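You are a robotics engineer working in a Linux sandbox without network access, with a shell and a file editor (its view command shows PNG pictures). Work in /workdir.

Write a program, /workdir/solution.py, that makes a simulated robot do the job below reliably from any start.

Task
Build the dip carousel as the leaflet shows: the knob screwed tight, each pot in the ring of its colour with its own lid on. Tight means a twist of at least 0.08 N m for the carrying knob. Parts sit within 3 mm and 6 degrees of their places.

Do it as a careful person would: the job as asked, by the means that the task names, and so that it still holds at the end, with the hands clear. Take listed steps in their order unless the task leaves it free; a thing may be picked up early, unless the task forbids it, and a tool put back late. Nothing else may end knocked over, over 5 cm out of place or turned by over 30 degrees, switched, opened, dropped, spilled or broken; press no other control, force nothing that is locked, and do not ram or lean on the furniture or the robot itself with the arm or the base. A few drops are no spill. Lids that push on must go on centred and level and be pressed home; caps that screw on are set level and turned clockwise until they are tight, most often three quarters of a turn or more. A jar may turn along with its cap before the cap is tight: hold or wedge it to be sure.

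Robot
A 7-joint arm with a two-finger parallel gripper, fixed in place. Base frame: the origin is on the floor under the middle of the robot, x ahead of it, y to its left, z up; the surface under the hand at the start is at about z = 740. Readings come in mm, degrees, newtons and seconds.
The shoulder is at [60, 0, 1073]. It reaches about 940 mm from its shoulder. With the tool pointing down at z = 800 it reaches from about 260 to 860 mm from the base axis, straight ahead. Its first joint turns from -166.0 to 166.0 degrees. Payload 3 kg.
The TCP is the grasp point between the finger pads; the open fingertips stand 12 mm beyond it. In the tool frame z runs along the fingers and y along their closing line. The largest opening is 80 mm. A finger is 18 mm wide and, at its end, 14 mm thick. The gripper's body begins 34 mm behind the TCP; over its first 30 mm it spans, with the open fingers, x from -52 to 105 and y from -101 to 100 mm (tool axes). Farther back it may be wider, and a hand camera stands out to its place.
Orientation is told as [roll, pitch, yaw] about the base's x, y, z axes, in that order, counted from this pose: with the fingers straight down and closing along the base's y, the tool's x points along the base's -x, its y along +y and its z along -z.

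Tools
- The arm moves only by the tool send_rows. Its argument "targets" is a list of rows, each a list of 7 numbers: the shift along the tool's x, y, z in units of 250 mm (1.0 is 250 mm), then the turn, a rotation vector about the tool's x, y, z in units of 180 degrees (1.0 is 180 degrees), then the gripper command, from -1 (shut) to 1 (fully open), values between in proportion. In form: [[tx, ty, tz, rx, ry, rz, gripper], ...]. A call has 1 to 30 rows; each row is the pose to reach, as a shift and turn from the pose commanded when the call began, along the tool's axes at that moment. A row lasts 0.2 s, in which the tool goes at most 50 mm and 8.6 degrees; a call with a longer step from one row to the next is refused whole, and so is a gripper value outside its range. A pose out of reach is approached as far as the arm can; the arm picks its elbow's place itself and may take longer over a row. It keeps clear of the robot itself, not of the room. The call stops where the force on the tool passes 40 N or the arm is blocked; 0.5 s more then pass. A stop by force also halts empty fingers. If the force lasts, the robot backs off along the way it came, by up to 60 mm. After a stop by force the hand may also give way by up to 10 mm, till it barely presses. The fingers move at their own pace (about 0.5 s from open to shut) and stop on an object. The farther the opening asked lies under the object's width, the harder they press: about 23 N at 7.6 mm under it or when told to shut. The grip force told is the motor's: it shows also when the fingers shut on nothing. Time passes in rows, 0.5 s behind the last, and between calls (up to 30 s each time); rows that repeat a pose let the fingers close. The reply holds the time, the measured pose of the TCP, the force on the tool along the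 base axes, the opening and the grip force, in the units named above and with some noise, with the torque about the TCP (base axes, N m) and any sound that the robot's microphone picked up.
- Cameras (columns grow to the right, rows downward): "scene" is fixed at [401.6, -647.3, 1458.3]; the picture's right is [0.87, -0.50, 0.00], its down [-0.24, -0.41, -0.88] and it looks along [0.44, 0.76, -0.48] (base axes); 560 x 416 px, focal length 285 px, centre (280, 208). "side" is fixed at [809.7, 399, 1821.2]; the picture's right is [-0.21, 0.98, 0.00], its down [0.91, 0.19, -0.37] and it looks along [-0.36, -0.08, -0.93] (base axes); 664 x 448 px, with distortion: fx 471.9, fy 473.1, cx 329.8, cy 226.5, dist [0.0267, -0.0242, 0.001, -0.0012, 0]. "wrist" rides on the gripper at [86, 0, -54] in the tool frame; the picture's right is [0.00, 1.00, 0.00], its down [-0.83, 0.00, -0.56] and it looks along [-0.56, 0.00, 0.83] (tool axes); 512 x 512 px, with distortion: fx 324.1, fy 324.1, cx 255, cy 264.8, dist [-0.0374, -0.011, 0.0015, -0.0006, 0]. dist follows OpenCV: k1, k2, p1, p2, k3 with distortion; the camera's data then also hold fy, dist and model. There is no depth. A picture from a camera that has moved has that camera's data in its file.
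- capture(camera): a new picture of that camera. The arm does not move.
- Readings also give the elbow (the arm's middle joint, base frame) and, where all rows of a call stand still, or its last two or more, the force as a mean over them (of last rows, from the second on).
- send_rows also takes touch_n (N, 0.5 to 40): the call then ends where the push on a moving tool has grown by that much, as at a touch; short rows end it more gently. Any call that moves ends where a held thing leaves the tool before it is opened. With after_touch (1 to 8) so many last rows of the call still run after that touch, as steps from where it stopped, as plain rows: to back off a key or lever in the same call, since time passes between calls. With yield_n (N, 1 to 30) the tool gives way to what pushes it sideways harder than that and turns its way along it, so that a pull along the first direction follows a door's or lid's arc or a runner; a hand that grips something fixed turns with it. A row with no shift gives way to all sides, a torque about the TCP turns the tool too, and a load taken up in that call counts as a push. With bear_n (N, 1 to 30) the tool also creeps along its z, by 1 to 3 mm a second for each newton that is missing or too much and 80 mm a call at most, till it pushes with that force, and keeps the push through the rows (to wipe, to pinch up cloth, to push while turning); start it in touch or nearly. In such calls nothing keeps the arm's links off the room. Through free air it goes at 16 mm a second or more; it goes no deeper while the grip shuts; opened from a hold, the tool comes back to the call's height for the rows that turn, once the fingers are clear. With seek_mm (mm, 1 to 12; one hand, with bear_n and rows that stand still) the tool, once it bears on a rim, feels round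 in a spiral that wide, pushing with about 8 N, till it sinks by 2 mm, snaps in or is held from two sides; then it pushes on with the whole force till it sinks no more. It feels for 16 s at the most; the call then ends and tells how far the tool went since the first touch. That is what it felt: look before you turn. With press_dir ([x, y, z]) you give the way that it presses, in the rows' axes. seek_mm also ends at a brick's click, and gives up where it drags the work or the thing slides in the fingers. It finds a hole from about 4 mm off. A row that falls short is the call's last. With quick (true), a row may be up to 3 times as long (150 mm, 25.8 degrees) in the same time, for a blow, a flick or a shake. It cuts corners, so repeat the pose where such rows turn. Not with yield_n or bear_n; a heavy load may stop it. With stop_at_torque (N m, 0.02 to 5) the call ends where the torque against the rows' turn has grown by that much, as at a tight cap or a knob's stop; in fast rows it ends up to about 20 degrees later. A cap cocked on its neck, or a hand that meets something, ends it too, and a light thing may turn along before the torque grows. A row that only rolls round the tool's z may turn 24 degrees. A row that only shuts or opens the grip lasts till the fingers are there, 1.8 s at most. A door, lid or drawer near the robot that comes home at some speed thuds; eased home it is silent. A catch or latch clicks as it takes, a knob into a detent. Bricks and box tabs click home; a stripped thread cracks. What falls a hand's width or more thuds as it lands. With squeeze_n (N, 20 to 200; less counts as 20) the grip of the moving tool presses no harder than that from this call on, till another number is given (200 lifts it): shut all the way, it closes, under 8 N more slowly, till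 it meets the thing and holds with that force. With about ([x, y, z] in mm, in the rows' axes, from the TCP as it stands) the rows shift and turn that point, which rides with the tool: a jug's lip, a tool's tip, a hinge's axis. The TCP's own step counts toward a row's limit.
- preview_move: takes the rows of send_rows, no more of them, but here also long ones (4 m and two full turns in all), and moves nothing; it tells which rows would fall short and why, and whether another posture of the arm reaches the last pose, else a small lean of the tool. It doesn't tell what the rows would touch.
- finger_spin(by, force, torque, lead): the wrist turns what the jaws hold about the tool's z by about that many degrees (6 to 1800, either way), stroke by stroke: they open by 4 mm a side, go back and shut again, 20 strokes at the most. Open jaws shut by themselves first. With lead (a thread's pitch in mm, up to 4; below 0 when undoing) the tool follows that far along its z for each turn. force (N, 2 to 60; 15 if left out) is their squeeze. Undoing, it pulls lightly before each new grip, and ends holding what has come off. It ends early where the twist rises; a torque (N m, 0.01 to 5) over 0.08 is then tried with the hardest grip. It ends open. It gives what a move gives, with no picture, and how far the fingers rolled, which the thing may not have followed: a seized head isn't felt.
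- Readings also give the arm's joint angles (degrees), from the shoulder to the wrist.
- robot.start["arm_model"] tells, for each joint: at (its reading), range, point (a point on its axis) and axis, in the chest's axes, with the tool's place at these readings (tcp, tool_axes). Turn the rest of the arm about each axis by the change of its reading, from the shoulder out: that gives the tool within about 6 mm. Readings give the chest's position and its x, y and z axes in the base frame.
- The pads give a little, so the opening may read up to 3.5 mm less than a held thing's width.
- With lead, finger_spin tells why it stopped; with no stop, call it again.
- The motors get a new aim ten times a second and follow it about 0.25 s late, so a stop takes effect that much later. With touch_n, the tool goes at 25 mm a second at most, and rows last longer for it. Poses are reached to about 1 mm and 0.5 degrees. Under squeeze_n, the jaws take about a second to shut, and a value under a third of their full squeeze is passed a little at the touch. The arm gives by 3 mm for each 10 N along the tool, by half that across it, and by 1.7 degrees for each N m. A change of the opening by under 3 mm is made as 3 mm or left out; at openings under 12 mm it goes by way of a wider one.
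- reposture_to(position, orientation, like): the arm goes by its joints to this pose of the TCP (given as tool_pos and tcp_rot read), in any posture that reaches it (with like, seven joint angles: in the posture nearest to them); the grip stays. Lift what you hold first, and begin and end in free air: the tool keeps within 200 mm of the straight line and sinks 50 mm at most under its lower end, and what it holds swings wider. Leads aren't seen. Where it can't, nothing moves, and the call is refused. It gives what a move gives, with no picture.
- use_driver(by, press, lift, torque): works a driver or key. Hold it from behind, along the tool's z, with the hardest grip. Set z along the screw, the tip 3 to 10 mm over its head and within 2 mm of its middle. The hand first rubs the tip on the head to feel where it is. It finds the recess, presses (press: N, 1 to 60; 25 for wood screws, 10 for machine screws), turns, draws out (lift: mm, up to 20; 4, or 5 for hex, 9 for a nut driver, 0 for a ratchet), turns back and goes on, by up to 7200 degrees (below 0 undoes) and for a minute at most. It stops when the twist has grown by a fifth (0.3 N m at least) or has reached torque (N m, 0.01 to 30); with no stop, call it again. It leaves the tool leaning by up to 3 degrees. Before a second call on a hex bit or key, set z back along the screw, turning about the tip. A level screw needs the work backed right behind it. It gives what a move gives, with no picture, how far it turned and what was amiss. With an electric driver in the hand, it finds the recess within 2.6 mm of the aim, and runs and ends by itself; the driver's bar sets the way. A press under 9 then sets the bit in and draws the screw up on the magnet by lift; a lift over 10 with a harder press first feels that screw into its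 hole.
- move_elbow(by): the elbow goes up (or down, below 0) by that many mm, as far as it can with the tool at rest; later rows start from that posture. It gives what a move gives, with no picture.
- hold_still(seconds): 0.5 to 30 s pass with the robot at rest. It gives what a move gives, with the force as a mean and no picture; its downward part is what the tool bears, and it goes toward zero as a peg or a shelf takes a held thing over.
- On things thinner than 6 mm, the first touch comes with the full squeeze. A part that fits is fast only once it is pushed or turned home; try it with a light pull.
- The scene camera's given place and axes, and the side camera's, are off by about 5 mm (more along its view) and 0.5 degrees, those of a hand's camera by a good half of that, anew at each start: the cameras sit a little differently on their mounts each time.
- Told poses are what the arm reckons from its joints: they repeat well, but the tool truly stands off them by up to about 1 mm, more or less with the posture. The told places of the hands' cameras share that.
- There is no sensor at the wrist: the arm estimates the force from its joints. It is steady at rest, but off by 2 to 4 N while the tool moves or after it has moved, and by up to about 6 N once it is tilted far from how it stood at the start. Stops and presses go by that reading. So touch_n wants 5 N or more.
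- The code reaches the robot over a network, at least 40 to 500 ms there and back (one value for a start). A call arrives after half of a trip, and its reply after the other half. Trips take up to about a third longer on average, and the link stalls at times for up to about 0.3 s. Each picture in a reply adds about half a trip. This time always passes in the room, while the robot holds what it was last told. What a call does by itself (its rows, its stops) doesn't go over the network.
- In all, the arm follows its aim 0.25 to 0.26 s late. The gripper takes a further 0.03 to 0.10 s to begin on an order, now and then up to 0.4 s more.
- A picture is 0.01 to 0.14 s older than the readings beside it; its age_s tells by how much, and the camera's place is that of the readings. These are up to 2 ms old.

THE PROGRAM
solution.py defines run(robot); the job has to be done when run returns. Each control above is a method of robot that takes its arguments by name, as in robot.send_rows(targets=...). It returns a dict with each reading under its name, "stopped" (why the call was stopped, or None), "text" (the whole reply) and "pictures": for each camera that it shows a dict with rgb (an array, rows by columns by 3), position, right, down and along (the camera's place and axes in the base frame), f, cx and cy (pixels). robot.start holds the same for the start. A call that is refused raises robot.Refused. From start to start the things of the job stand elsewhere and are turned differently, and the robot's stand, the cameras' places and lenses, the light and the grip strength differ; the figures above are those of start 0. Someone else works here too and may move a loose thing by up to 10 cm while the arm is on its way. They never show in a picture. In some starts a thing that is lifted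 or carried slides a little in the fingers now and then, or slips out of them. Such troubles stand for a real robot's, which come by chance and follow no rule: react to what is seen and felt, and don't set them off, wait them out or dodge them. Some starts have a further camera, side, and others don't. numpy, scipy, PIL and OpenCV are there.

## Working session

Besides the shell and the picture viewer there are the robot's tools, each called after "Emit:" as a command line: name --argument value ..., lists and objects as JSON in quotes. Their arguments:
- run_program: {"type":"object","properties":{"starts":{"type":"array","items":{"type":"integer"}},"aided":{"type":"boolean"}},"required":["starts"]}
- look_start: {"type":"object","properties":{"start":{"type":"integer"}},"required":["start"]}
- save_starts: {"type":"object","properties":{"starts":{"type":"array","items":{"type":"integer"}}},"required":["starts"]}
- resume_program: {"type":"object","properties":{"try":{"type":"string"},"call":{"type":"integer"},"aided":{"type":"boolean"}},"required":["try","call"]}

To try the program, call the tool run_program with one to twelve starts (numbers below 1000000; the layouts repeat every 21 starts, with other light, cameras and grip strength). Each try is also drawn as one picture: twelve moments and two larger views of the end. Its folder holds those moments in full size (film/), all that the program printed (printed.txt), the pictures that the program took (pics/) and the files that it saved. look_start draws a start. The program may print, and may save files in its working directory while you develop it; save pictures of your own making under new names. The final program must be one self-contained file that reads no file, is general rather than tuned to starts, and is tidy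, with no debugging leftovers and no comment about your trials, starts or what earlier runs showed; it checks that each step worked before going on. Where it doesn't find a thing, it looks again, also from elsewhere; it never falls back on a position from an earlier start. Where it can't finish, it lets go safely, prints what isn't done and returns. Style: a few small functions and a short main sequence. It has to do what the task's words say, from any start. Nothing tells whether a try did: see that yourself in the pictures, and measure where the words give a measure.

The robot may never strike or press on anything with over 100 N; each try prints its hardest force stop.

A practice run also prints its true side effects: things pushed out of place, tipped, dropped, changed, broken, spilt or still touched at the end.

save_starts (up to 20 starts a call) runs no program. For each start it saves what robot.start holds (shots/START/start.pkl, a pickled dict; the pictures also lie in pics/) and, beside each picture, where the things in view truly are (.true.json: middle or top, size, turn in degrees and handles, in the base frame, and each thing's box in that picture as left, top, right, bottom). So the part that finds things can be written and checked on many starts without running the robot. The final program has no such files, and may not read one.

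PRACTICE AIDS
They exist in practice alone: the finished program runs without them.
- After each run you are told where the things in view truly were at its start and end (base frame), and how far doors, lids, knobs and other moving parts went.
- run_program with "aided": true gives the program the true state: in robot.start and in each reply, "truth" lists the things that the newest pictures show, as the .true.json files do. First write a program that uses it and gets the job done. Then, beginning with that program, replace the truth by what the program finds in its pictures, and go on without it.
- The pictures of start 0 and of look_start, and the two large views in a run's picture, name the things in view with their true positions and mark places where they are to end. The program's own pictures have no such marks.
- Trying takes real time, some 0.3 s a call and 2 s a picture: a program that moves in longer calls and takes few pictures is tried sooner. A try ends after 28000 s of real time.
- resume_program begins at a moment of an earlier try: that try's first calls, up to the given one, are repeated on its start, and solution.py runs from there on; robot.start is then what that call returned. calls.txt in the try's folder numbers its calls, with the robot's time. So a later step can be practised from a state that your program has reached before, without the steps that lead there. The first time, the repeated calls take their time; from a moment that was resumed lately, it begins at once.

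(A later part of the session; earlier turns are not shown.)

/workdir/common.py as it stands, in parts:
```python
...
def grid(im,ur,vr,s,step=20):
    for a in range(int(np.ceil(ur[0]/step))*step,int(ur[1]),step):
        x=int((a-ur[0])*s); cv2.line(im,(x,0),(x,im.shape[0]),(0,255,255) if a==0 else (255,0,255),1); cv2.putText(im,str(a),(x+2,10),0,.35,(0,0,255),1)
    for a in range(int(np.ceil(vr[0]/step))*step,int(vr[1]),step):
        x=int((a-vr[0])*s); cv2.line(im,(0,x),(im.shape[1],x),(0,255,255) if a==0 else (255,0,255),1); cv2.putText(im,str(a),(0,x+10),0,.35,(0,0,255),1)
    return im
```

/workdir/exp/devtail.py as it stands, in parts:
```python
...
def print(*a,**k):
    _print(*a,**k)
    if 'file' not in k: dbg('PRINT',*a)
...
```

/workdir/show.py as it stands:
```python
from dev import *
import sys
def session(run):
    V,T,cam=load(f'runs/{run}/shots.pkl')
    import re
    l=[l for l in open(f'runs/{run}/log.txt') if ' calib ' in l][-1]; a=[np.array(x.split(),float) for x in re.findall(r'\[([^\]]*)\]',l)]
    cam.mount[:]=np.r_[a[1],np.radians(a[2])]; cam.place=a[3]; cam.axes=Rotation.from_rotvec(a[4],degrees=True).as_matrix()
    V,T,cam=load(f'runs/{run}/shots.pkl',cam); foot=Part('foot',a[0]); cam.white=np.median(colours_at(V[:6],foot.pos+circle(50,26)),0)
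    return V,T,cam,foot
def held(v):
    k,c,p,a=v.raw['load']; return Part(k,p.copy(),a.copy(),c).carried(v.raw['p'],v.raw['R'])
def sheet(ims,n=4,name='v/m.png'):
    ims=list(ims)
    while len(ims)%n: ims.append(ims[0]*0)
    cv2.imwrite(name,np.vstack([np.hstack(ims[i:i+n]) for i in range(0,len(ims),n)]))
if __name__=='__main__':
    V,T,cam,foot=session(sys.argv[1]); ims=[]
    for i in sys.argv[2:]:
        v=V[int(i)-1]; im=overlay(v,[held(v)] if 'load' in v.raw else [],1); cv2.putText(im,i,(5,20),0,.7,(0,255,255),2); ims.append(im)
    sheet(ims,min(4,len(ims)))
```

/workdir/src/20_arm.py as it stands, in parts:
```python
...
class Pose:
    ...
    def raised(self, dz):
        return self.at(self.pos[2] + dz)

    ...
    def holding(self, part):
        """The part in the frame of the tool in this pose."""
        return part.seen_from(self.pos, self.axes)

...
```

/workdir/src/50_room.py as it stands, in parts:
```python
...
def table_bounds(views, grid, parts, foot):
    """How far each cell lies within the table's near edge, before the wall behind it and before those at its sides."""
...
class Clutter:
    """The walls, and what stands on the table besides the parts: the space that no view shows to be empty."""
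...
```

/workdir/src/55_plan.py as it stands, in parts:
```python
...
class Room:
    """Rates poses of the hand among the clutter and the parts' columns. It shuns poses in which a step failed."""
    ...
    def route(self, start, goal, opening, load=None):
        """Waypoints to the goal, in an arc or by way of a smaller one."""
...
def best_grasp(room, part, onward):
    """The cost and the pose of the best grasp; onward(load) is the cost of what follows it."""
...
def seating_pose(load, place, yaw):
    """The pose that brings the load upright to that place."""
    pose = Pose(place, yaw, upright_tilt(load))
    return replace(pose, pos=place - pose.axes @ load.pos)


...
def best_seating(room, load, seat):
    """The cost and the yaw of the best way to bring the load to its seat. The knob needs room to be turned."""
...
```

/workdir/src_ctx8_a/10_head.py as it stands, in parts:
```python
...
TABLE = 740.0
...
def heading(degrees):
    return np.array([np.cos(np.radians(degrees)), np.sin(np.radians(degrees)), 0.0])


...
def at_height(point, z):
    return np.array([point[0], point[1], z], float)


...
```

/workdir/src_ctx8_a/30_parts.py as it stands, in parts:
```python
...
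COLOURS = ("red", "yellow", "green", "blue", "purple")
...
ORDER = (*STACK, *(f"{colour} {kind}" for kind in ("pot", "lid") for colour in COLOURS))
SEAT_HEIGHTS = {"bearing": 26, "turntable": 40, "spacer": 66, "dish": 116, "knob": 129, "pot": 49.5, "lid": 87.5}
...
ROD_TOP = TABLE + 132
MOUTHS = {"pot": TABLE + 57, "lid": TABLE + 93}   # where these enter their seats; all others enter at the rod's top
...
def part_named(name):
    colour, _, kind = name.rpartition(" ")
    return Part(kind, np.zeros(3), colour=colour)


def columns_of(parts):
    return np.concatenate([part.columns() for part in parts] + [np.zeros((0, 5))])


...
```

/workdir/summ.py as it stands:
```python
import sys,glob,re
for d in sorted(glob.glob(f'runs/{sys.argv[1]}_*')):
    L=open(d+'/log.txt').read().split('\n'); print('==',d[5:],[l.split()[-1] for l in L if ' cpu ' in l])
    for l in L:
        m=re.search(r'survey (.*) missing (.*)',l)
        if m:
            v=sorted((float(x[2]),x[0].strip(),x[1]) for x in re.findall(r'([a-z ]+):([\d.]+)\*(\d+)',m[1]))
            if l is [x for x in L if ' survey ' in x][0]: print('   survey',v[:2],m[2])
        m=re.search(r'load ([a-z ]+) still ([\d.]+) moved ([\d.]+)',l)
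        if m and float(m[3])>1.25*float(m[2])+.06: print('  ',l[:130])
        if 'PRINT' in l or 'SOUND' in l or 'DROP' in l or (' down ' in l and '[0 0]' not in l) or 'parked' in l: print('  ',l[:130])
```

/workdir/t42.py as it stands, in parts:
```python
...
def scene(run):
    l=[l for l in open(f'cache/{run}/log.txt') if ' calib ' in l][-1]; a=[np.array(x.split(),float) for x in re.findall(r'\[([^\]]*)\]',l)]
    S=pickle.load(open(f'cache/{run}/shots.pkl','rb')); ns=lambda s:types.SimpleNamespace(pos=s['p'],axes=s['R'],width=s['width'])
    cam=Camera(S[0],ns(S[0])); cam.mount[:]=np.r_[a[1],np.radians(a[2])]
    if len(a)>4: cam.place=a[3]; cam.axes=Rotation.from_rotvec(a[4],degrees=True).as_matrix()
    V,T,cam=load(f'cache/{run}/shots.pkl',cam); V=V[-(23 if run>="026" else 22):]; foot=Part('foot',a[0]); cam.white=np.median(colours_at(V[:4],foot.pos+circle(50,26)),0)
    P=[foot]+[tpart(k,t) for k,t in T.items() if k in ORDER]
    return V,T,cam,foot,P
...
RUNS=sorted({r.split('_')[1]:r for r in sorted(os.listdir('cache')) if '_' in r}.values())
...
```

```bash
cd /workdir && cat > t63.py <<'E'
from t42 import *
import time
seen=set()
for run in [r for r in RUNS if r>='030']:
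    lay=int(run.split('start')[1])%21
    if lay in seen: continue
    seen.add(lay)
    V,T,cam,foot,P=scene(run); C=Clutter(V,P,foot)
    near=table_bounds(V,C.grid,P,foot)[0]
    inside=lambda p:float(ndimage.map_coordinates(near,((p[:2]-C.grid.corner)/8)[::-1,None],order=1)[0])
    loose={p.name:p for p in P[1:]}; seated={}; out=[]
    for n in ORDER:
        if n not in loose: continue
        part=loose.pop(n); m=part_named(n)
        under=foot.pos+(70*heading(72*COLOURS.index(m.colour)+lay*17) if m.colour else 0)
        seat=replace(m,pos=at_height(under,TABLE+SEAT_HEIGHTS[m.kind]))
        room=Room(C,columns_of([foot,*loose.values(),*seated.values()]),[])
        if n!='knob':
            c,g=best_grasp(room,part,lambda l:best_seating(room,l,seat)[0])
            if g is not None:
                l=g.holding(part); goal=seating_pose(l,at_height(seat.pos,MOUTHS.get(m.kind,ROD_TOP)+20),best_seating(room,l,seat)[1])
                w=room.route(g.raised(60),goal,0,l); d=[inside(p.pos) for p in w]
                if min(d)<min(d[0]-5,60): out.append(f'{n}:{d[0]:.0f}->{min(d):.0f}')
        seated[n]=seat
    print(run,lay,*out,flush=True)
E
timeout 560 python t63.py
```

```text
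030_start216 6
030_start217 7
030_start218 8 red lid:99->32
030_start219 9
030_start220 10 red lid:59->44
030_start221 11
030_start222 12
030_start223 13 blue lid:88->37
031_start224 14 blue pot:76->37 blue lid:88->44
031_start225 15
031_start226 16 blue lid:46->-7
031_start227 17
031_start228 18
031_start229 19
031_start230 20
031_start231 0
032_start232 1
```

```bash
cd /workdir && for d in runs/02[0-9]_* runs/03*; do [ -f $d/log.txt ] && grep -q DROP $d/log.txt 2>/dev/null && continue; grep -B1 "STOP.*left the tool" $d/log.txt 2>/dev/null | cut -c1-260 | sed -E 's/the held thing left the tool; the commanded pose is now the measured one//; s/send_rows stopped in//' | awk -v d=${d#runs/} '/STOP/{print d, prev, "|", $0} {prev=$4" "$5" "$6}' ; done | cut -c1-150
```

```text
020_start65 grip 25.30 [0.32 | #97 p32 t245 STOP  row 3:  [155.80 336.20 842.30] 0.00
020_start68 grip 29.20 [-0.20 | #72 p28 t154 STOP  row 3:  [729.00 492.70 825.60] 0.00
021_start65 grip 42.50 [-0.23 | #57 p24 t133 STOP  row 4:  [397.30 139.70 814.10] 0.00
026_start89 grip 47.70 [0.85 | #173 p47 t598 STOP  row 4:  [776.60 -36.40 840.40] 0.00
026_start89 grip 47.00 [-0.17 | #290 p84 t908 STOP  row 8:  [789.50 19.10 840.40] 0.00
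026_start89 grip 47.90 [0.11 | #371 p113 t1127 STOP  row 3:  [567.40 -65.20 840.10] 0.00
026_start89 grip 13.90 [-0.18 | #507 p154 t1474 STOP  row 9:  [660.90 105.00 843.00] 0.00
026_start89 grip 13.70 [0.03 | #587 p183 t1673 STOP  row 12:  [782.70 131.00 903.10] 0.00
030_start216 grip 47.50 [0.36 | #185 p48 t564 STOP  row 4:  [799.20 435.00 839.70] 1.80
030_start216 grip 13.60 [-0.37 | #337 p93 t917 STOP  row 17:  [478.80 422.10 875.10] 0.00
030_start217 grip 25.70 [0.09 | #95 p33 t237 STOP  row 3:  [422.80 297.00 842.10] 0.00
030_start221 grip 47.50 [0.90 | #171 p47 t543 STOP  row 6:  [788.30 -9.10 839.50] 0.00
030_start221 grip 47.90 [-0.23 | #359 p122 t994 STOP  row 3:  [868.40 -67.30 825.00] 0.00
034_start252 grip 47.80 [0.00 | #224 p56 t649 STOP  row 4:  [609.30 177.70 884.80] 0.00
034_start252 grip 13.80 [0.17 | #392 p102 t1031 STOP  row 3:  [390.20 113.00 828.20] 0.00
```

Emit:
run_program --starts '[263,264,265,266,267,268,269,270,271,272,273,274]' --aided true

```text
start 263: the program ran to its end; ended at 1128 s after 402 calls; force stops 0; side effects: none; picture: runs/035_start263/film.png
truly, at the start (base frame, mm): bearing ring middle [467.0, 420.0, 747.0], turned -175.0 degrees; carousel turntable middle [654.0, 538.0, 753.0], turned -51.0 degrees; spacer tube middle [433.0, 527.0, 765.0], turned 150.0 degrees; garnish dish middle [461.0, 626.0, 747.0], turned -94.0 degrees; red dip pot middle [811.0, -75.0, 762.0], turned 46.0 degrees; red pot lid middle [710.0, -43.0, 755.0], turned -164.0 degrees; yellow dip pot middle [765.0, 58.0, 762.0], turned 171.0 degrees; yellow pot lid middle [484.0, 299.0, 755.0], turned -72.0 degrees; green dip pot middle [732.0, 134.0, 762.0], turned 172.0 degrees; green pot lid middle [445.0, 200.0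, 755.0], turned -66.0 degrees; blue dip pot middle [575.0, 132.0, 762.0], turned -115.0 degrees; blue pot lid middle [460.0, 18.0, 755.0], turned -50.0 degrees; purple dip pot middle [649.0, 128.0, 762.0], turned 87.0 degrees; purple pot lid middle [587.0, 19.0, 755.0], turned -26.0 degrees; carrying knob middle [460.0, 365.0, 759.0], turned -90.0 degrees; marble carousel foot middle [650.0, 290.0, 806.0], turned -90.0 degrees
truly, at the end (base frame, mm): bearing ring middle [650.0, 290.0, 773.0], turned 164.0 degrees; carousel turntable middle [650.0, 290.0, 793.0], turned -30.0 degrees; spacer tube middle [650.0, 290.0, 831.0], turned 119.0 degrees; garnish dish middle [650.0, 290.0, 863.0], turned -124.0 degrees; red dip pot middle [615.0, 230.0, 812.0], turned 86.0 degrees; red pot lid middle [615.0, 231.0, 842.0], turned 6.0 degrees; yellow dip pot middle [696.0, 238.0, 812.0], turned 89.0 degrees; yellow pot lid middle [696.0, 238.0, 842.0], turned -124.0 degrees; green dip pot middle [715.0, 318.0, 812.0], turned 172.0 degrees; green pot lid middle [715.0, 317.0, 842.0], turned -76.0 degrees; blue dip pot middle [644.0, 360.0, 812.0], turned -25.0 degrees; blue pot lid middle [643.0, 360.0, 842.0], turned -31.0 degrees; purple dip pot middle [582.0, 305.0, 812.0], turned 8.0 degrees; purple pot lid middle [582.0, 304.0, 842.0], turned 65.0 degrees; carrying knob middle [650.0, 290.0, 881.0], turned 56.0 degrees; marble carousel foot middle [650.0, 290.0, 806.0], turned -91.0 degrees
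the knob is not where it was
The carousel is built.

start 264: the program ran to its end; ended at 946 s after 350 calls; force stops 0; side effects: none; picture: runs/035_start264/film.png
truly, at the start (base frame, mm): bearing ring middle [449.0, 463.0, 747.0], turned 136.0 degrees; carousel turntable middle [659.0, 588.0, 753.0], turned -60.0 degrees; spacer tube middle [414.0, 393.0, 765.0], turned 77.0 degrees; garnish dish middle [448.0, 593.0, 747.0], turned 97.0 degrees; red dip pot middle [887.0, 66.0, 762.0], turned -16.0 degrees; red pot lid middle [508.0, 56.0, 755.0], turned -30.0 degrees; yellow dip pot middle [637.0, 35.0, 762.0], turned 0.0 degrees; yellow pot lid middle [489.0, 324.0, 755.0], turned -111.0 degrees; green dip pot middle [737.0, 174.0, 762.0], turned 15.0 degrees; green pot lid middle [479.0, 190.0, 755.0], turned 56.0 degrees; blue dip pot middle [728.0, -61.0, 762.0], turned 33.0 degrees; blue pot lid middle [587.0, -64.0, 755.0], turned -179.0 degrees; purple dip pot middle [725.0, 90.0, 762.0], turned -78.0 degrees; purple pot lid middle [626.0, 170.0, 755.0], turned -157.0 degrees; carrying knob middle [411.0, 105.0, 756.0], turned 173.0 degrees; marble carousel foot middle [650.0, 340.0, 806.0], turned -90.0 degrees
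truly, at the end (base frame, mm): bearing ring middle [650.0, 340.0, 773.0], turned 114.0 degrees; carousel turntable middle [650.0, 340.0, 793.0], turned -62.0 degrees; spacer tube middle [650.0, 340.0, 831.0], turned 56.0 degrees; garnish dish middle [650.0, 340.0, 863.0], turned 66.0 degrees; red dip pot middle [588.0, 306.0, 812.0], turned 5.0 degrees; red pot lid middle [588.0, 306.0, 842.0], turned -9.0 degrees; yellow dip pot middle [662.0, 271.0, 812.0], turned -100.0 degrees; yellow pot lid middle [663.0, 271.0, 842.0], turned -80.0 degrees; green dip pot middle [720.0, 331.0, 812.0], turned -98.0 degrees; green pot lid middle [720.0, 331.0, 842.0], turned 15.0 degrees; blue dip pot middle [680.0, 404.0, 812.0], turned 93.0 degrees; blue pot lid middle [680.0, 404.0, 842.0], turned -130.0 degrees; purple dip pot middle [600.0, 388.0, 812.0], turned 41.0 degrees; purple pot lid middle [600.0, 388.0, 842.0], turned -107.0 degrees; carrying knob middle [650.0, 339.0, 881.0], turned -60.0 degrees; marble carousel foot middle [650.0, 339.0, 806.0], turned -92.0 degrees
The carousel is built.

start 265: the program ran to its end; ended at 1178 s after 423 calls; force stops 0; side effects: none; picture: runs/035_start265/film.png
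truly, at the start (base frame, mm): bearing ring middle [508.0, 508.0, 747.0], turned -157.0 degrees; carousel turntable middle [681.0, 553.0, 753.0], turned 103.0 degrees; spacer tube middle [536.0, 361.0, 765.0], turned 97.0 degrees; garnish dish middle [493.0, 714.0, 747.0], turned 25.0 degrees; red dip pot middle [764.0, -131.0, 762.0], turned 108.0 degrees; red pot lid middle [822.0, 9.0, 755.0], turned -72.0 degrees; yellow dip pot middle [784.0, 88.0, 762.0], turned -175.0 degrees; yellow pot lid middle [526.0, 297.0, 755.0], turned -61.0 degrees; green dip pot middle [666.0, 24.0, 762.0], turned -161.0 degrees; green pot lid middle [493.0, 167.0, 755.0], turned 105.0 degrees; blue dip pot middle [558.0, 54.0, 762.0], turned -164.0 degrees; blue pot lid middle [525.0, -65.0, 755.0], turned -171.0 degrees; purple dip pot middle [638.0, -107.0, 762.0], turned -101.0 degrees; purple pot lid middle [695.0, 102.0, 755.0], turned -109.0 degrees; carrying knob middle [604.0, 136.0, 756.0], turned -21.0 degrees; juice pan middle [551.0, -289.0, 755.0], turned -65.0 degrees
truly, at the end (base frame, mm): bearing ring middle [700.0, 290.0, 773.0], turned -178.0 degrees; carousel turntable middle [700.0, 290.0, 793.0], turned 86.0 degrees; spacer tube middle [700.0, 290.0, 831.0], turned 87.0 degrees; garnish dish middle [700.0, 290.0, 863.0], turned -4.0 degrees; red dip pot middle [770.0, 284.0, 812.0], turned 177.0 degrees; red pot lid middle [770.0, 284.0, 842.0], turned -62.0 degrees; yellow dip pot middle [727.0, 355.0, 812.0], turned -131.0 degrees; yellow pot lid middle [727.0, 354.0, 842.0], turned -6.0 degrees; green dip pot middle [647.0, 335.0, 812.0], turned -40.0 degrees; green pot lid middle [647.0, 334.0, 842.0], turned 145.0 degrees; blue dip pot middle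 [640.0, 253.0, 812.0], turned 176.0 degrees; blue pot lid middle [640.0, 253.0, 842.0], turned -140.0 degrees; purple dip pot middle [717.0, 221.0, 812.0], turned -51.0 degrees; purple pot lid middle [717.0, 222.0, 842.0], turned 160.0 degrees; carrying knob middle [700.0, 290.0, 881.0], turned -74.0 degrees; marble carousel foot middle [700.0, 290.0, 806.0], turned -90.0 degrees
the red pot is not where it was
The carousel is built.

start 266: the program ran to its end; ended at 1285 s after 437 calls; force stops 0; side effects: none; picture: runs/035_start266/film.png
truly, at the start (base frame, mm): bearing ring middle [533.0, 385.0, 747.0], turned 123.0 degrees; carousel turntable middle [740.0, 475.0, 753.0], turned -50.0 degrees; spacer tube middle [543.0, 452.0, 765.0], turned -70.0 degrees; garnish dish middle [515.0, 641.0, 747.0], turned 81.0 degrees; red dip pot middle [834.0, -117.0, 762.0], turned 179.0 degrees; red pot lid middle [621.0, 151.0, 755.0], turned -93.0 degrees; yellow dip pot middle [797.0, 94.0, 762.0], turned -70.0 degrees; yellow pot lid middle [543.0, 297.0, 755.0], turned 114.0 degrees; green dip pot middle [921.0, -51.0, 762.0], turned -50.0 degrees; green pot lid middle [533.0, 186.0, 755.0], turned -175.0 degrees; blue dip pot middle [563.0, -71.0, 762.0], turned -140.0 degrees; blue pot lid middle [575.0, 28.0, 755.0], turned -66.0 degrees; purple dip pot middle [653.0, -7.0, 762.0], turned 100.0 degrees; purple pot lid middle [763.0, -41.0, 755.0], turned 165.0 degrees; carrying knob middle [513.0, 513.0, 756.0], turned 157.0 degrees; marble carousel foot middle [750.0, 240.0, 806.0], turned -90.0 degrees
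truly, at the end (base frame, mm): bearing ring middle [751.0, 240.0, 773.0], turned 63.0 degrees; carousel turntable middle [750.0, 240.0, 793.0], turned -40.0 degrees; spacer tube middle [750.0, 240.0, 831.0], turned -100.0 degrees; garnish dish middle [750.0, 240.0, 863.0], turned 6.0 degrees; red dip pot middle [704.0, 188.0, 812.0], turned -156.0 degrees; red pot lid middle [704.0, 189.0, 842.0], turned 44.0 degrees; yellow dip pot middle [786.0, 181.0, 812.0], turned 129.0 degrees; yellow pot lid middle [785.0, 181.0, 842.0], turned 5.0 degrees; green dip pot middle [819.0, 257.0, 812.0], turned -69.0 degrees; green pot lid middle [818.0, 258.0, 842.0], turned 44.0 degrees; blue dip pot middle [756.0, 310.0, 812.0], turned -60.0 degrees; blue pot lid middle [757.0, 309.0, 842.0], turned -56.0 degrees; purple dip pot middle [685.0, 266.0, 812.0], turned 20.0 degrees; purple pot lid middle [685.0, 265.0, 842.0], turned -98.0 degrees; carrying knob middle [750.0, 240.0, 881.0], turned -70.0 degrees; marble carousel foot middle [750.0, 240.0, 806.0], turned -90.0 degrees
the arm did not get to its pose (stopped in row 5: the held thing left the tool; the commanded pose is now the measured one)
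The carousel is built.

start 267: the program ran to its end; ended at 1068 s after 418 calls; force stops 0; side effects: none; picture: runs/035_start267/film.png
truly, at the start (base frame, mm): bearing ring middle [559.0, 439.0, 747.0], turned -20.0 degrees; carousel turntable middle [592.0, 618.0, 753.0], turned 97.0 degrees; spacer tube middle [648.0, 434.0, 765.0], turned 39.0 degrees; garnish dish middle [417.0, 595.0, 747.0], turned -66.0 degrees; red dip pot middle [680.0, -69.0, 762.0], turned 178.0 degrees; red pot lid middle [440.0, 299.0, 755.0], turned -109.0 degrees; yellow dip pot middle [641.0, -176.0, 762.0], turned 163.0 degrees; yellow pot lid middle [425.0, 406.0, 755.0], turned 75.0 degrees; green dip pot middle [581.0, -98.0, 762.0], turned -107.0 degrees; green pot lid middle [465.0, 165.0, 755.0], turned -73.0 degrees; blue dip pot middle [573.0, 66.0, 762.0], turned -44.0 degrees; blue pot lid middle [681.0, 63.0, 755.0], turned 111.0 degrees; purple dip pot middle [779.0, -106.0, 762.0], turned -77.0 degrees; purple pot lid middle [457.0, -99.0, 755.0], turned 41.0 degrees; carrying knob middle [401.0, 496.0, 756.0], turned 19.0 degrees; marble carousel foot middle [600.0, 240.0, 806.0], turned -90.0 degrees
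truly, at the end (base frame, mm): bearing ring middle [600.0, 239.0, 773.0], turned -71.0 degrees; carousel turntable middle [600.0, 240.0, 793.0], turned 77.0 degrees; spacer tube middle [600.0, 240.0, 831.0], turned -11.0 degrees; garnish dish middle [600.0, 240.0, 863.0], turned -95.0 degrees; red dip pot middle [668.0, 224.0, 812.0], turned 157.0 degrees; red pot lid middle [667.0, 224.0, 842.0], turned -99.0 degrees; yellow dip pot middle [637.0, 300.0, 812.0], turned 138.0 degrees; yellow pot lid middle [637.0, 299.0, 842.0], turned 65.0 degrees; green dip pot middle [555.0, 292.0, 812.0], turned 24.0 degrees; green pot lid middle [555.0, 291.0, 842.0], turned 27.0 degrees; blue dip pot middle [537.0, 213.0, 812.0], turned -74.0 degrees; blue pot lid middle [537.0, 212.0, 842.0], turned -59.0 degrees; purple dip pot middle [606.0, 170.0, 812.0], turned -6.0 degrees; purple pot lid middle [607.0, 171.0, 842.0], turned -36.0 degrees; carrying knob middle [600.0, 240.0, 881.0], turned -59.0 degrees; marble carousel foot middle [600.0, 240.0, 806.0], turned -90.0 degrees
the arm did not get to its pose (stopped in row 3: the held thing left the tool; the commanded pose is now the measured one)
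The carousel is built.

start 268: the program ran to its end; ended at 1268 s after 502 calls; force stops 0; side effects: none; picture: runs/035_start268/film.png
truly, at the start (base frame, mm): bearing ring middle [542.0, 470.0, 747.0], turned 7.0 degrees; carousel turntable middle [702.0, 584.0, 753.0], turned -177.0 degrees; spacer tube middle [775.0, 442.0, 765.0], turned -122.0 degrees; garnish dish middle [515.0, 663.0, 747.0], turned 77.0 degrees; red dip pot middle [832.0, 40.0, 762.0], turned -86.0 degrees; red pot lid middle [594.0, 111.0, 755.0], turned 100.0 degrees; yellow dip pot middle [684.0, 119.0, 762.0], turned 130.0 degrees; yellow pot lid middle [563.0, 257.0, 755.0], turned 22.0 degrees; green dip pot middle [952.0, -7.0, 762.0], turned 20.0 degrees; green pot lid middle [499.0, 132.0, 755.0], turned 171.0 degrees; blue dip pot middle [748.0, -91.0, 762.0], turned 48.0 degrees; blue pot lid middle [484.0, 53.0, 755.0], turned 54.0 degrees; purple dip pot middle [590.0, -67.0, 762.0], turned -130.0 degrees; purple pot lid middle [707.0, -2.0, 755.0], turned -31.0 degrees; carrying knob middle [576.0, 354.0, 756.0], turned 179.0 degrees; marble carousel foot middle [700.0, 290.0, 806.0], turned -90.0 degrees
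truly, at the end (base frame, mm): bearing ring middle [699.0, 290.0, 773.0], turned -13.0 degrees; carousel turntable middle [700.0, 289.0, 793.0], turned 60.0 degrees; spacer tube middle [700.0, 290.0, 831.0], turned 117.0 degrees; garnish dish middle [700.0, 290.0, 863.0], turned 82.0 degrees; red dip pot middle [760.0, 255.0, 812.0], turned -128.0 degrees; red pot lid middle [760.0, 255.0, 842.0], turned 42.0 degrees; yellow dip pot middle [751.0, 336.0, 812.0], turned 144.0 degrees; yellow pot lid middle [751.0, 335.0, 842.0], turned -57.0 degrees; green dip pot middle [671.0, 353.0, 812.0], turned -40.0 degrees; green pot lid middle [671.0, 352.0, 842.0], turned -169.0 degrees; blue dip pot middle [630.0, 282.0, 812.0], turned 28.0 degrees; blue pot lid middle [630.0, 281.0, 842.0], turned 155.0 degrees; purple dip pot middle [685.0, 220.0, 812.0], turned -104.0 degrees; purple pot lid middle [685.0, 220.0, 842.0], turned -81.0 degrees; carrying knob middle [700.0, 290.0, 881.0], turned -74.0 degrees; marble carousel foot middle [700.0, 290.0, 806.0], turned -90.0 degrees
the arm did not get to its pose (stopped in row 4: the held thing left the tool; the commanded pose is now the measured one)
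The carousel is built.

start 269: the program ran to its end; ended at 1200 s after 477 calls; force stops 0; side effects: none; picture: runs/035_start269/film.png
truly, at the start (base frame, mm): bearing ring middle [408.0, 323.0, 747.0], turned -171.0 degrees; carousel turntable middle [590.0, 525.0, 753.0], turned -50.0 degrees; spacer tube middle [470.0, 753.0, 765.0], turned 116.0 degrees; garnish dish middle [397.0, 537.0, 747.0], turned -89.0 degrees; red dip pot middle [734.0, -136.0, 762.0], turned -31.0 degrees; red pot lid middle [441.0, 23.0, 755.0], turned 92.0 degrees; yellow dip pot middle [487.0, -89.0, 762.0], turned 119.0 degrees; yellow pot lid middle [651.0, 108.0, 755.0], turned 11.0 degrees; green dip pot middle [611.0, 16.0, 762.0], turned -168.0 degrees; green pot lid middle [462.0, 245.0, 755.0], turned 26.0 degrees; blue dip pot middle [573.0, -77.0, 762.0], turned -2.0 degrees; blue pot lid middle [526.0, 145.0, 755.0], turned 50.0 degrees; purple dip pot middle [708.0, 2.0, 762.0], turned 72.0 degrees; purple pot lid middle [518.0, 47.0, 755.0], turned 143.0 degrees; carrying knob middle [400.0, 137.0, 756.0], turned -39.0 degrees; marble carousel foot middle [600.0, 290.0, 806.0], turned -90.0 degrees
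truly, at the end (base frame, mm): bearing ring middle [601.0, 290.0, 773.0], turned 132.0 degrees; carousel turntable middle [600.0, 290.0, 793.0], turned -72.0 degrees; spacer tube middle [600.0, 290.0, 831.0], turned 117.0 degrees; garnish dish middle [600.0, 290.0, 863.0], turned -123.0 degrees; red dip pot middle [534.0, 269.0, 812.0], turned -5.0 degrees; red pot lid middle [535.0, 269.0, 842.0], turned -147.0 degrees; yellow dip pot middle [600.0, 220.0, 812.0], turned -61.0 degrees; yellow pot lid middle [600.0, 221.0, 842.0], turned -109.0 degrees; green dip pot middle [667.0, 268.0, 812.0], turned 152.0 degrees; green pot lid middle [668.0, 269.0, 842.0], turned -174.0 degrees; blue dip pot middle [641.0, 347.0, 812.0], turned 43.0 degrees; blue pot lid middle [641.0, 347.0, 842.0], turned 65.0 degrees; purple dip pot middle [559.0, 346.0, 812.0], turned -8.0 degrees; purple pot lid middle [559.0, 346.0, 842.0], turned -167.0 degrees; carrying knob middle [600.0, 290.0, 881.0], turned -59.0 degrees; marble carousel foot middle [600.0, 290.0, 806.0], turned -90.0 degrees
the bearing is not where it was
the arm did not get to its pose (stopped in row 10: the held thing left the tool; the commanded pose is now the measured one)
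The carousel is built.

start 270: the program ran to its end; ended at 1231 s after 418 calls; force stops 0; side effects: none; picture: runs/035_start270/film.png
truly, at the start (base frame, mm): bearing ring middle [513.0, 439.0, 747.0], turned 55.0 degrees; carousel turntable middle [705.0, 537.0, 753.0], turned -14.0 degrees; spacer tube middle [453.0, 296.0, 765.0], turned 52.0 degrees; garnish dish middle [515.0, 695.0, 747.0], turned -93.0 degrees; red dip pot middle [745.0, 55.0, 762.0], turned -92.0 degrees; red pot lid middle [624.0, 139.0, 755.0], turned 170.0 degrees; yellow dip pot middle [719.0, -158.0, 762.0], turned 176.0 degrees; yellow pot lid middle [521.0, 286.0, 755.0], turned -53.0 degrees; green dip pot middle [747.0, -37.0, 762.0], turned -92.0 degrees; green pot lid middle [739.0, 151.0, 755.0], turned -111.0 degrees; blue dip pot middle [852.0, -18.0, 762.0], turned 135.0 degrees; blue pot lid middle [634.0, 43.0, 755.0], turned -173.0 degrees; purple dip pot middle [799.0, -158.0, 762.0], turned 48.0 degrees; purple pot lid middle [528.0, 81.0, 755.0], turned -92.0 degrees; carrying knob middle [535.0, 586.0, 756.0], turned -85.0 degrees; wheel knob middle [635.0, -170.0, 751.0], turned -90.0 degrees
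truly, at the end (base frame, mm): bearing ring middle [700.0, 290.0, 773.0], turned 36.0 degrees; carousel turntable middle [700.0, 290.0, 793.0], turned -113.0 degrees; spacer tube middle [700.0, 290.0, 831.0], turned 44.0 degrees; garnish dish middle [700.0, 290.0, 863.0], turned -91.0 degrees; red dip pot middle [636.0, 316.0, 812.0], turned 50.0 degrees; red pot lid middle [636.0, 315.0, 842.0], turned -120.0 degrees; yellow dip pot middle [654.0, 236.0, 812.0], turned -83.0 degrees; yellow pot lid middle [655.0, 236.0, 842.0], turned -3.0 degrees; green dip pot middle [737.0, 230.0, 812.0], turned -161.0 degrees; green pot lid middle [736.0, 230.0, 842.0], turned -161.0 degrees; blue dip pot middle [769.0, 306.0, 812.0], turned 76.0 degrees; blue pot lid middle [769.0, 307.0, 842.0], turned -173.0 degrees; purple dip pot middle [705.0, 360.0, 812.0], turned 138.0 degrees; purple pot lid middle [705.0, 359.0, 842.0], turned -81.0 degrees; carrying knob middle [700.0, 290.0, 881.0], turned -75.0 degrees; marble carousel foot middle [700.0, 290.0, 806.0], turned -90.0 degrees
the turntable is not where it was
The carousel is built.

start 271: the program ran to its end; ended at 1043 s after 354 calls; force stops 0; side effects: none; picture: runs/035_start271/film.png
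truly, at the start (base frame, mm): bearing ring middle [352.0, 372.0, 747.0], turned 78.0 degrees; carousel turntable middle [541.0, 438.0, 753.0], turned -54.0 degrees; spacer tube middle [357.0, 487.0, 765.0], turned -134.0 degrees; garnish dish middle [431.0, 669.0, 747.0], turned 123.0 degrees; red dip pot middle [560.0, -219.0, 762.0], turned -96.0 degrees; red pot lid middle [431.0, -141.0, 755.0], turned -8.0 degrees; yellow dip pot middle [516.0, -62.0, 762.0], turned 104.0 degrees; yellow pot lid middle [446.0, 41.0, 755.0], turned 102.0 degrees; green dip pot middle [317.0, 119.0, 762.0], turned 8.0 degrees; green pot lid middle [531.0, -139.0, 755.0], turned 3.0 degrees; blue dip pot middle [610.0, -72.0, 762.0], turned -14.0 degrees; blue pot lid middle [391.0, -49.0, 755.0], turned -113.0 degrees; purple dip pot middle [779.0, -74.0, 762.0], turned 9.0 degrees; purple pot lid middle [625.0, 49.0, 755.0], turned -61.0 degrees; carrying knob middle [327.0, 227.0, 756.0], turned -33.0 degrees; marble carousel foot middle [550.0, 190.0, 806.0], turned -90.0 degrees
truly, at the end (base frame, mm): bearing ring middle [550.0, 190.0, 773.0], turned 47.0 degrees; carousel turntable middle [550.0, 190.0, 793.0], turned -74.0 degrees; spacer tube middle [550.0, 190.0, 831.0], turned -164.0 degrees; garnish dish middle [550.0, 190.0, 863.0], turned 84.0 degrees; red dip pot middle [483.0, 171.0, 812.0], turned 29.0 degrees; red pot lid middle [484.0, 171.0, 842.0], turned 143.0 degrees; yellow dip pot middle [547.0, 120.0, 812.0], turned 4.0 degrees; yellow pot lid middle [548.0, 120.0, 842.0], turned 101.0 degrees; green dip pot middle [616.0, 166.0, 812.0], turned -22.0 degrees; green pot lid middle [616.0, 166.0, 842.0], turned -13.0 degrees; blue dip pot middle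 [594.0, 245.0, 812.0], turned -34.0 degrees; blue pot lid middle [594.0, 245.0, 842.0], turned -73.0 degrees; purple dip pot middle [511.0, 249.0, 812.0], turned -91.0 degrees; purple pot lid middle [511.0, 248.0, 842.0], turned -110.0 degrees; carrying knob middle [550.0, 190.0, 881.0], turned -72.0 degrees; marble carousel foot middle [550.0, 190.0, 806.0], turned -91.0 degrees
The carousel is built.

start 272: the program ran to its end; ended at 976 s after 364 calls; force stops 0; side effects: none; picture: runs/035_start272/film.png
truly, at the start (base frame, mm): bearing ring middle [443.0, 427.0, 747.0], turned -25.0 degrees; carousel turntable middle [607.0, 580.0, 753.0], turned 93.0 degrees; spacer tube middle [377.0, 468.0, 765.0], turned -94.0 degrees; garnish dish middle [414.0, 728.0, 747.0], turned 43.0 degrees; red dip pot middle [474.0, 1.0, 762.0], turned -115.0 degrees; red pot lid middle [559.0, -8.0, 755.0], turned 12.0 degrees; yellow dip pot middle [851.0, -20.0, 762.0], turned -173.0 degrees; yellow pot lid middle [446.0, 287.0, 755.0], turned 3.0 degrees; green dip pot middle [720.0, 170.0, 762.0], turned 93.0 degrees; green pot lid middle [472.0, 196.0, 755.0], turned 88.0 degrees; blue dip pot middle [555.0, 111.0, 762.0], turned -177.0 degrees; blue pot lid middle [486.0, 86.0, 755.0], turned -96.0 degrees; purple dip pot middle [647.0, 77.0, 762.0], turned -22.0 degrees; purple pot lid middle [405.0, 85.0, 755.0], turned -133.0 degrees; carrying knob middle [644.0, 419.0, 756.0], turned -110.0 degrees; marble carousel foot middle [600.0, 290.0, 806.0], turned -90.0 degrees
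truly, at the end (base frame, mm): bearing ring middle [599.0, 290.0, 773.0], turned -56.0 degrees; carousel turntable middle [600.0, 290.0, 793.0], turned 83.0 degrees; spacer tube middle [600.0, 290.0, 831.0], turned -124.0 degrees; garnish dish middle [600.0, 290.0, 863.0], turned 43.0 degrees; red dip pot middle [670.0, 282.0, 812.0], turned 176.0 degrees; red pot lid middle [669.0, 283.0, 842.0], turned 2.0 degrees; yellow dip pot middle [629.0, 353.0, 812.0], turned 18.0 degrees; yellow pot lid middle [630.0, 353.0, 842.0], turned 74.0 degrees; green dip pot middle [549.0, 338.0, 812.0], turned 103.0 degrees; green pot lid middle [549.0, 337.0, 842.0], turned 128.0 degrees; blue dip pot middle [539.0, 255.0, 812.0], turned 144.0 degrees; blue pot lid middle [539.0, 255.0, 842.0], turned -85.0 degrees; purple dip pot middle [614.0, 221.0, 812.0], turned 20.0 degrees; purple pot lid middle [614.0, 222.0, 842.0], turned 127.0 degrees; carrying knob middle [600.0, 290.0, 881.0], turned -46.0 degrees; marble carousel foot middle [600.0, 290.0, 806.0], turned -91.0 degrees
The carousel is built.

start 273: the program ran to its end; ended at 1042 s after 368 calls; force stops 0; side effects: none; picture: runs/035_start273/film.png
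truly, at the start (base frame, mm): bearing ring middle [461.0, 718.0, 747.0], turned 106.0 degrees; carousel turntable middle [638.0, 666.0, 753.0], turned 82.0 degrees; spacer tube middle [627.0, 436.0, 765.0], turned 101.0 degrees; garnish dish middle [438.0, 562.0, 747.0], turned 57.0 degrees; red dip pot middle [782.0, -21.0, 762.0], turned 76.0 degrees; red pot lid middle [480.0, 118.0, 755.0], turned 78.0 degrees; yellow dip pot middle [522.0, -61.0, 762.0], turned 58.0 degrees; yellow pot lid middle [647.0, 49.0, 755.0], turned 150.0 degrees; green dip pot middle [595.0, 154.0, 762.0], turned 167.0 degrees; green pot lid middle [391.0, 113.0, 755.0], turned 72.0 degrees; blue dip pot middle [413.0, -38.0, 762.0], turned 48.0 degrees; blue pot lid middle [512.0, 439.0, 755.0], turned -18.0 degrees; purple dip pot middle [595.0, -133.0, 762.0], turned 91.0 degrees; purple pot lid middle [604.0, -39.0, 755.0], turned -94.0 degrees; carrying knob middle [424.0, 337.0, 756.0], turned 152.0 degrees; marble carousel foot middle [600.0, 290.0, 806.0], turned -90.0 degrees
truly, at the end (base frame, mm): bearing ring middle [600.0, 290.0, 773.0], turned 75.0 degrees; carousel turntable middle [600.0, 290.0, 793.0], turned -28.0 degrees; spacer tube middle [600.0, 290.0, 831.0], turned 131.0 degrees; garnish dish middle [600.0, 290.0, 863.0], turned 27.0 degrees; red dip pot middle [567.0, 228.0, 812.0], turned -104.0 degrees; red pot lid middle [568.0, 228.0, 842.0], turned 118.0 degrees; yellow dip pot middle [649.0, 239.0, 812.0], turned -2.0 degrees; yellow pot lid middle [649.0, 239.0, 842.0], turned 90.0 degrees; green dip pot middle [664.0, 321.0, 812.0], turned 157.0 degrees; green pot lid middle [664.0, 321.0, 842.0], turned -28.0 degrees; blue dip pot middle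 [590.0, 359.0, 812.0], turned 99.0 degrees; blue pot lid middle [591.0, 359.0, 842.0], turned 72.0 degrees; purple dip pot middle [531.0, 302.0, 812.0], turned 20.0 degrees; purple pot lid middle [531.0, 301.0, 842.0], turned 6.0 degrees; carrying knob middle [600.0, 289.0, 881.0], turned -75.0 degrees; carousel leaflet middle [834.0, 279.0, 873.0], turned -79.0 degrees
The carousel is built.

start 274: the program ran to its end; ended at 1019 s after 372 calls; force stops 0; side effects: none; picture: runs/035_start274/film.png
truly, at the start (base frame, mm): bearing ring middle [411.0, 555.0, 747.0], turned 94.0 degrees; carousel turntable middle [602.0, 700.0, 753.0], turned -170.0 degrees; spacer tube middle [450.0, 323.0, 765.0], turned -60.0 degrees; garnish dish middle [415.0, 705.0, 747.0], turned -97.0 degrees; red dip pot middle [661.0, -46.0, 762.0], turned -156.0 degrees; red pot lid middle [490.0, 259.0, 755.0], turned 82.0 degrees; yellow dip pot middle [707.0, 68.0, 762.0], turned -126.0 degrees; yellow pot lid middle [447.0, 442.0, 755.0], turned -171.0 degrees; green dip pot middle [690.0, 261.0, 762.0], turned -71.0 degrees; green pot lid middle [393.0, 230.0, 755.0], turned 56.0 degrees; blue dip pot middle [569.0, 136.0, 762.0], turned -178.0 degrees; blue pot lid middle [457.0, 109.0, 755.0], turned 74.0 degrees; purple dip pot middle [699.0, 153.0, 762.0], turned 21.0 degrees; purple pot lid middle [470.0, 15.0, 755.0], turned 35.0 degrees; carrying knob middle [628.0, 195.0, 756.0], turned 175.0 degrees
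truly, at the end (base frame, mm): bearing ring middle [599.0, 390.0, 773.0], turned 74.0 degrees; carousel turntable middle [600.0, 390.0, 793.0], turned 64.0 degrees; spacer tube middle [600.0, 390.0, 831.0], turned -61.0 degrees; garnish dish middle [600.0, 390.0, 863.0], turned -127.0 degrees; red dip pot middle [663.0, 359.0, 812.0], turned 101.0 degrees; red pot lid middle [662.0, 359.0, 842.0], turned 15.0 degrees; yellow dip pot middle [650.0, 441.0, 812.0], turned -97.0 degrees; yellow pot lid middle [649.0, 441.0, 842.0], turned -101.0 degrees; green dip pot middle [567.0, 452.0, 812.0], turned 110.0 degrees; green pot lid middle [568.0, 451.0, 842.0], turned 66.0 degrees; blue dip pot middle [531.0, 378.0, 812.0], turned -17.0 degrees; blue pot lid middle [531.0, 378.0, 842.0], turned 174.0 degrees; purple dip pot middle [590.0, 320.0, 812.0], turned 51.0 degrees; purple pot lid middle [591.0, 320.0, 842.0], turned 105.0 degrees; carrying knob middle [600.0, 390.0, 881.0], turned -34.0 degrees; marble carousel foot middle [600.0, 390.0, 806.0], turned -91.0 degrees
The carousel is built.
```

```bash
cd /workdir; python summ.py 035 | grep -v -e survey -e "is built" -e "load " | cut -c1-120; python t57.py 034 035
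```

```text
== 035_start263 ['157.62']
   #128 p41 t308 PRINT the knob is not where it was
   #185 p66 t451 PRINT tucked 7.11
== 035_start264 ['121.69']
== 035_start265 ['171.69']
   #135 p41 t337 parked [492.85 439.49 756.00] 90.00 0 [-0.19 0.20 -0.20]
   #179 p48 t595 PRINT the red pot is not where it was
== 035_start266 ['174.09']
   #114 p37 t284 PRINT the arm did not get to its pose (stopped in row 5: the held thing left the tool; the commanded po
   #279 p80 t877 parked [522.32 448.41 762.00] 0.00 -30.10 [0.64 0.31 0.40]
== 035_start267 ['147.41']
   #198 p51 t592 PRINT the arm did not get to its pose (stopped in row 3: the held thing left the tool; the commanded po
== 035_start268 ['190.98']
   #76 p29 t150 PRINT the arm did not get to its pose (stopped in row 4: the held thing left the tool; the commanded pos
   #265 p90 t585 parked [539.05 467.74 756.00] 90.00 14.90 [0.31 0.46 0.10]
== 035_start269 ['200.26']
   #53 p25 t102 PRINT the bearing is not where it was
   #244 p76 t692 PRINT the arm did not get to its pose (stopped in row 10: the held thing left the tool; the commanded p
== 035_start270 ['168.79']
   #75 p29 t174 PRINT the turntable is not where it was
   #191 p66 t493 parked [489.84 438.43 756.00] 90.00 -0.20 [-0.34 -0.57 -0.30]
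== 035_start271 ['129.80']
== 035_start272 ['141.87']
   #137 p41 t316 parked [442.66 426.23 756.00] 90.00 5.20 [0.09 0.00 0.10]
== 035_start273 ['135.27']
   #135 p41 t333 parked [437.28 560.35 756.00] 90.00 0.00 [0.87 0.30 -0.10]
== 035_start274 ['139.46']
   #138 p41 t326 parked [409.88 554.72 756.00] 90.00 0 [0.34 0.77 -0.19]
calib foot True 24 low [0.49 0.52 0.52] med 0.56 high [0.6  0.6  0.64]
confirm bearing False 1 low [0.08] med 0.08 high [0.08]
confirm bearing True 24 low [0.6  0.62 0.62] med 0.67 high [0.7  0.7  0.72]
confirm dish True 25 low [0.54 0.57 0.61] med 0.68 high [0.73 0.74 0.74]
confirm knob False 1 low [0.04] med 0.04 high [0.04]
confirm knob True 37 low [0.38 0.42 0.42] med 0.49 high [0.59 0.59 0.7 ]
confirm lid True 121 low [0.47 0.51 0.52] med 0.59 high [0.66 0.68 0.69]
confirm pot False 3 low [0.01 0.02 0.04] med 0.02 high [0.01 0.02 0.04]
confirm pot True 126 low [0.54 0.54 0.55] med 0.68 high [0.77 0.78 0.79]
confirm spacer True 24 low [0.37 0.4  0.41] med 0.52 high [0.61 0.66 0.67]
confirm turntable False 1 low [0.14] med 0.14 high [0.14]
confirm turntable True 26 low [0.47 0.53 0.54] med 0.6 high [0.65 0.66 0.66]
inspect bearing False 1 low [0.06] med 0.06 high [0.06]
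inspect bearing True 24 low [0.65 0.66 0.67] med 0.7 high [0.73 0.73 0.73]
inspect dish False 1 low [0.08] med 0.08 high [0.08]
inspect dish True 24 low [0.54 0.57 0.57] med 0.66 high [0.69 0.7  0.73]
inspect knob False 1 low [0.07] med 0.07 high [0.07]
inspect knob True 48 low [0.46 0.46 0.52] med 0.68 high [0.72 0.72 0.73]
inspect lid False 1 low [0.39] med 0.39 high [0.39]
inspect lid True 240 low [0.4  0.43 0.44] med 0.53 high [0.61 0.62 0.63]
inspect pot False 6 low [0.19 0.2  0.2 ] med 0.2 high [0.21 0.22 0.22]
inspect pot True 120 low [0.54 0.56 0.58] med 0.67 high [0.78 0.78 0.79]
inspect spacer False 1 low [0.15] med 0.15 high [0.15]
inspect spacer True 24 low [0.52 0.54 0.56] med 0.6 high [0.64 0.65 0.65]
inspect turntable False 3 low [0.08 0.08 0.1 ] med 0.08 high [0.08 0.08 0.1 ]
inspect turntable True 24 low [0.57 0.59 0.6 ] med 0.63 high [0.65 0.66 0.67]
lean bearing True 24 low [0.02 0.02 0.03] med 0.09 high [0.27 0.3  0.58]
lean dish True 24 low [0.03 0.03 0.06] med 0.16 high [0.3  0.51 0.53]
lean knob True 48 low [0.02 0.03 0.05] med 0.38 high [0.7  1.09 3.15]
lean lid True 240 low [0.01 0.02 0.02] med 0.28 high [0.79 0.81 0.85]
lean pot True 120 low [0.05 0.09 0.1 ] med 0.49 high [1.33 1.44 1.88]
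lean spacer True 24 low [0.03 0.03 0.08] med 0.26 high [0.53 0.58 0.93]
lean turntable True 24 low [0.09 0.16 0.18] med 0.41 high [0.66 0.66 0.7 ]
load bearing True 24 low [0.62 0.62 0.62] med 0.68 high [0.7  0.73 0.73]
load dish True 24 low [0.32 0.49 0.49] med 0.59 high [0.64 0.64 0.7 ]
load knob True 24 low [0.44 0.51 0.52] med 0.56 high [0.69 0.71 0.78]
load lid True 120 low [0.49 0.49 0.51] med 0.64 high [0.7  0.71 0.71]
load pot True 120 low [0.5  0.51 0.52] med 0.62 high [0.71 0.71 0.72]
load spacer True 24 low [0.46 0.51 0.51] med 0.58 high [0.63 0.65 0.67]
load turntable True 24 low [0.47 0.47 0.48] med 0.53 high [0.58 0.59 0.59]
merit bearing True 24 low [ 62. 148. 255.] med 366.5 high [519. 527. 560.]
merit dish True 24 low [119. 215. 216.] med 422.0 high [553. 615. 887.]
merit knob True 23 low [ 45.  98. 115.] med 227.0 high [303. 330. 330.]
merit lid True 119 low [42. 42. 47.] med 266.0 high [531. 535. 535.]
merit pot True 120 low [58. 70. 78.] med 348.5 high [723. 744. 760.]
merit spacer True 24 low [ 44.  88. 114.] med 218.5 high [331. 343. 344.]
merit turntable True 24 low [170. 336. 393.] med 664.0 high [833. 837. 895.]
off xy bearing True 24 low [0.24 0.25 0.25] med 0.56 high [0.89 0.95 1.  ]
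off xy dish True 24 low [0.09 0.24 0.28] med 0.54 high [0.87 0.88 1.25]
off xy knob True 48 low [0.08 0.09 0.09] med 0.26 high [0.83 0.93 1.62]
off xy lid True 240 low [0.02 0.06 0.1 ] med 0.87 high [2.08 2.14 2.28]
off xy pot True 120 low [0.09 0.14 0.14] med 0.66 high [1.61 1.65 2.14]
off xy spacer True 24 low [0.02 0.07 0.1 ] med 0.47 high [0.88 0.94 1.19]
off xy turntable True 24 low [0.12 0.14 0.14] med 0.61 high [0.81 0.87 1.12]
off z bearing True 24 low [-0.8  -0.77 -0.73] med -0.29 high [0.04 0.09 0.45]
off z dish True 24 low [-0.33 -0.21 -0.08] med 0.12 high [0.37 0.62 0.63]
off z lid True 240 low [-0.4  -0.39 -0.31] med 0.21 high [1.03 1.16 1.18]
off z pot True 120 low [0.01 0.04 0.13] med 0.56 high [1.51 1.85 2.11]
off z spacer True 24 low [-0.55 -0.3  -0.29] med 0.04 high [0.39 0.45 0.56]
off z turntable True 24 low [-0.15 -0.1  -0.05] med 0.34 high [0.77 1.04 1.1 ]
survey bearing True 24 low [0.37 0.48 0.6 ] med 0.72 high [0.77 0.77 0.8 ]
survey dish True 24 low [0.41 0.49 0.5 ] med 0.63 high [0.68 0.68 0.69]
survey knob True 23 low [0.42 0.51 0.55] med 0.65 high [0.71 0.71 0.72]
survey lid True 119 low [0.31 0.34 0.35] med 0.61 high [0.7  0.7  0.71]
survey pot True 120 low [0.36 0.36 0.36] med 0.61 high [0.72 0.73 0.74]
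survey spacer True 24 low [0.34 0.44 0.44] med 0.62 high [0.69 0.74 0.74]
survey turntable True 24 low [0.47 0.54 0.65] med 0.75 high [0.78 0.78 0.79]
```

```bash
cd /workdir && python summ.py 034 | grep -e survey -e == | paste - - | awk '{$3="";print}' | cut -c1-130; python summ.py 035 | grep -e survey -e == | paste - - | awk '{$3="";print}'| cut -c1-130
```

```text
== 034_start251  survey [(144.0, 'purple lid', '0.52'), (172.0, 'blue lid', '0.54')] set()
== 034_start252  survey [(151.0, 'blue pot', '0.54'), (184.0, 'green lid', '0.59')] set()
== 034_start253  survey [(179.0, 'purple lid', '0.66'), (184.0, 'green lid', '0.59')] set()
== 034_start254  survey [(164.0, 'purple lid', '0.61'), (181.0, 'knob', '0.71')] set()
== 034_start255  survey [(157.0, 'spacer', '0.67'), (210.0, 'blue lid', '0.60')] set()
== 034_start256  survey [(141.0, 'spacer', '0.55'), (162.0, 'red lid', '0.55')] set()
== 034_start257  survey [(270.0, 'knob', '0.70'), (297.0, 'blue lid', '0.61')] set()
== 034_start258  survey [(103.0, 'blue lid', '0.44'), (114.0, 'spacer', '0.44')] set()
== 034_start259  survey [(138.0, 'knob', '0.64'), (220.0, 'purple lid', '0.65')] set()
== 034_start260  survey [(187.0, 'blue lid', '0.67'), (239.0, 'green lid', '0.64')] set()
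== 034_start261  survey [(266.0, 'blue lid', '0.63'), (273.0, 'green lid', '0.63')] set()
== 034_start262  survey [(166.0, 'spacer', '0.62'), (200.0, 'purple lid', '0.52')] set()
== 035_start263  survey [(182.0, 'spacer', '0.62'), (238.0, 'green lid', '0.60')] set()
== 035_start264  survey [(122.0, 'knob', '0.65'), (226.0, 'blue lid', '0.62')] set()
== 035_start265  survey [(225.0, 'blue lid', '0.62'), (228.0, 'green lid', '0.58')] set()
== 035_start266  survey [(98.0, 'knob', '0.61'), (173.0, 'spacer', '0.59')] set()
== 035_start267  survey [(137.0, 'knob', '0.64'), (140.0, 'purple lid', '0.60')] set()
== 035_start268  survey [(42.0, 'blue lid', '0.35'), (42.0, 'red lid', '0.31')] {'purple lid', 'knob'}
== 035_start269  survey [(123.0, 'spacer', '0.62'), (139.0, 'knob', '0.65')] set()
== 035_start270  survey [(44.0, 'spacer', '0.34'), (45.0, 'knob', '0.42')] set()
== 035_start271  survey [(195.0, 'spacer', '0.68'), (222.0, 'red lid', '0.70')] set()
== 035_start272  survey [(183.0, 'purple lid', '0.57'), (220.0, 'red pot', '0.61')] set()
== 035_start273  survey [(139.0, 'green lid', '0.53'), (156.0, 'blue pot', '0.54')] set()
== 035_start274  survey [(164.0, 'purple lid', '0.63'), (171.0, 'knob', '0.57')] set()
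```

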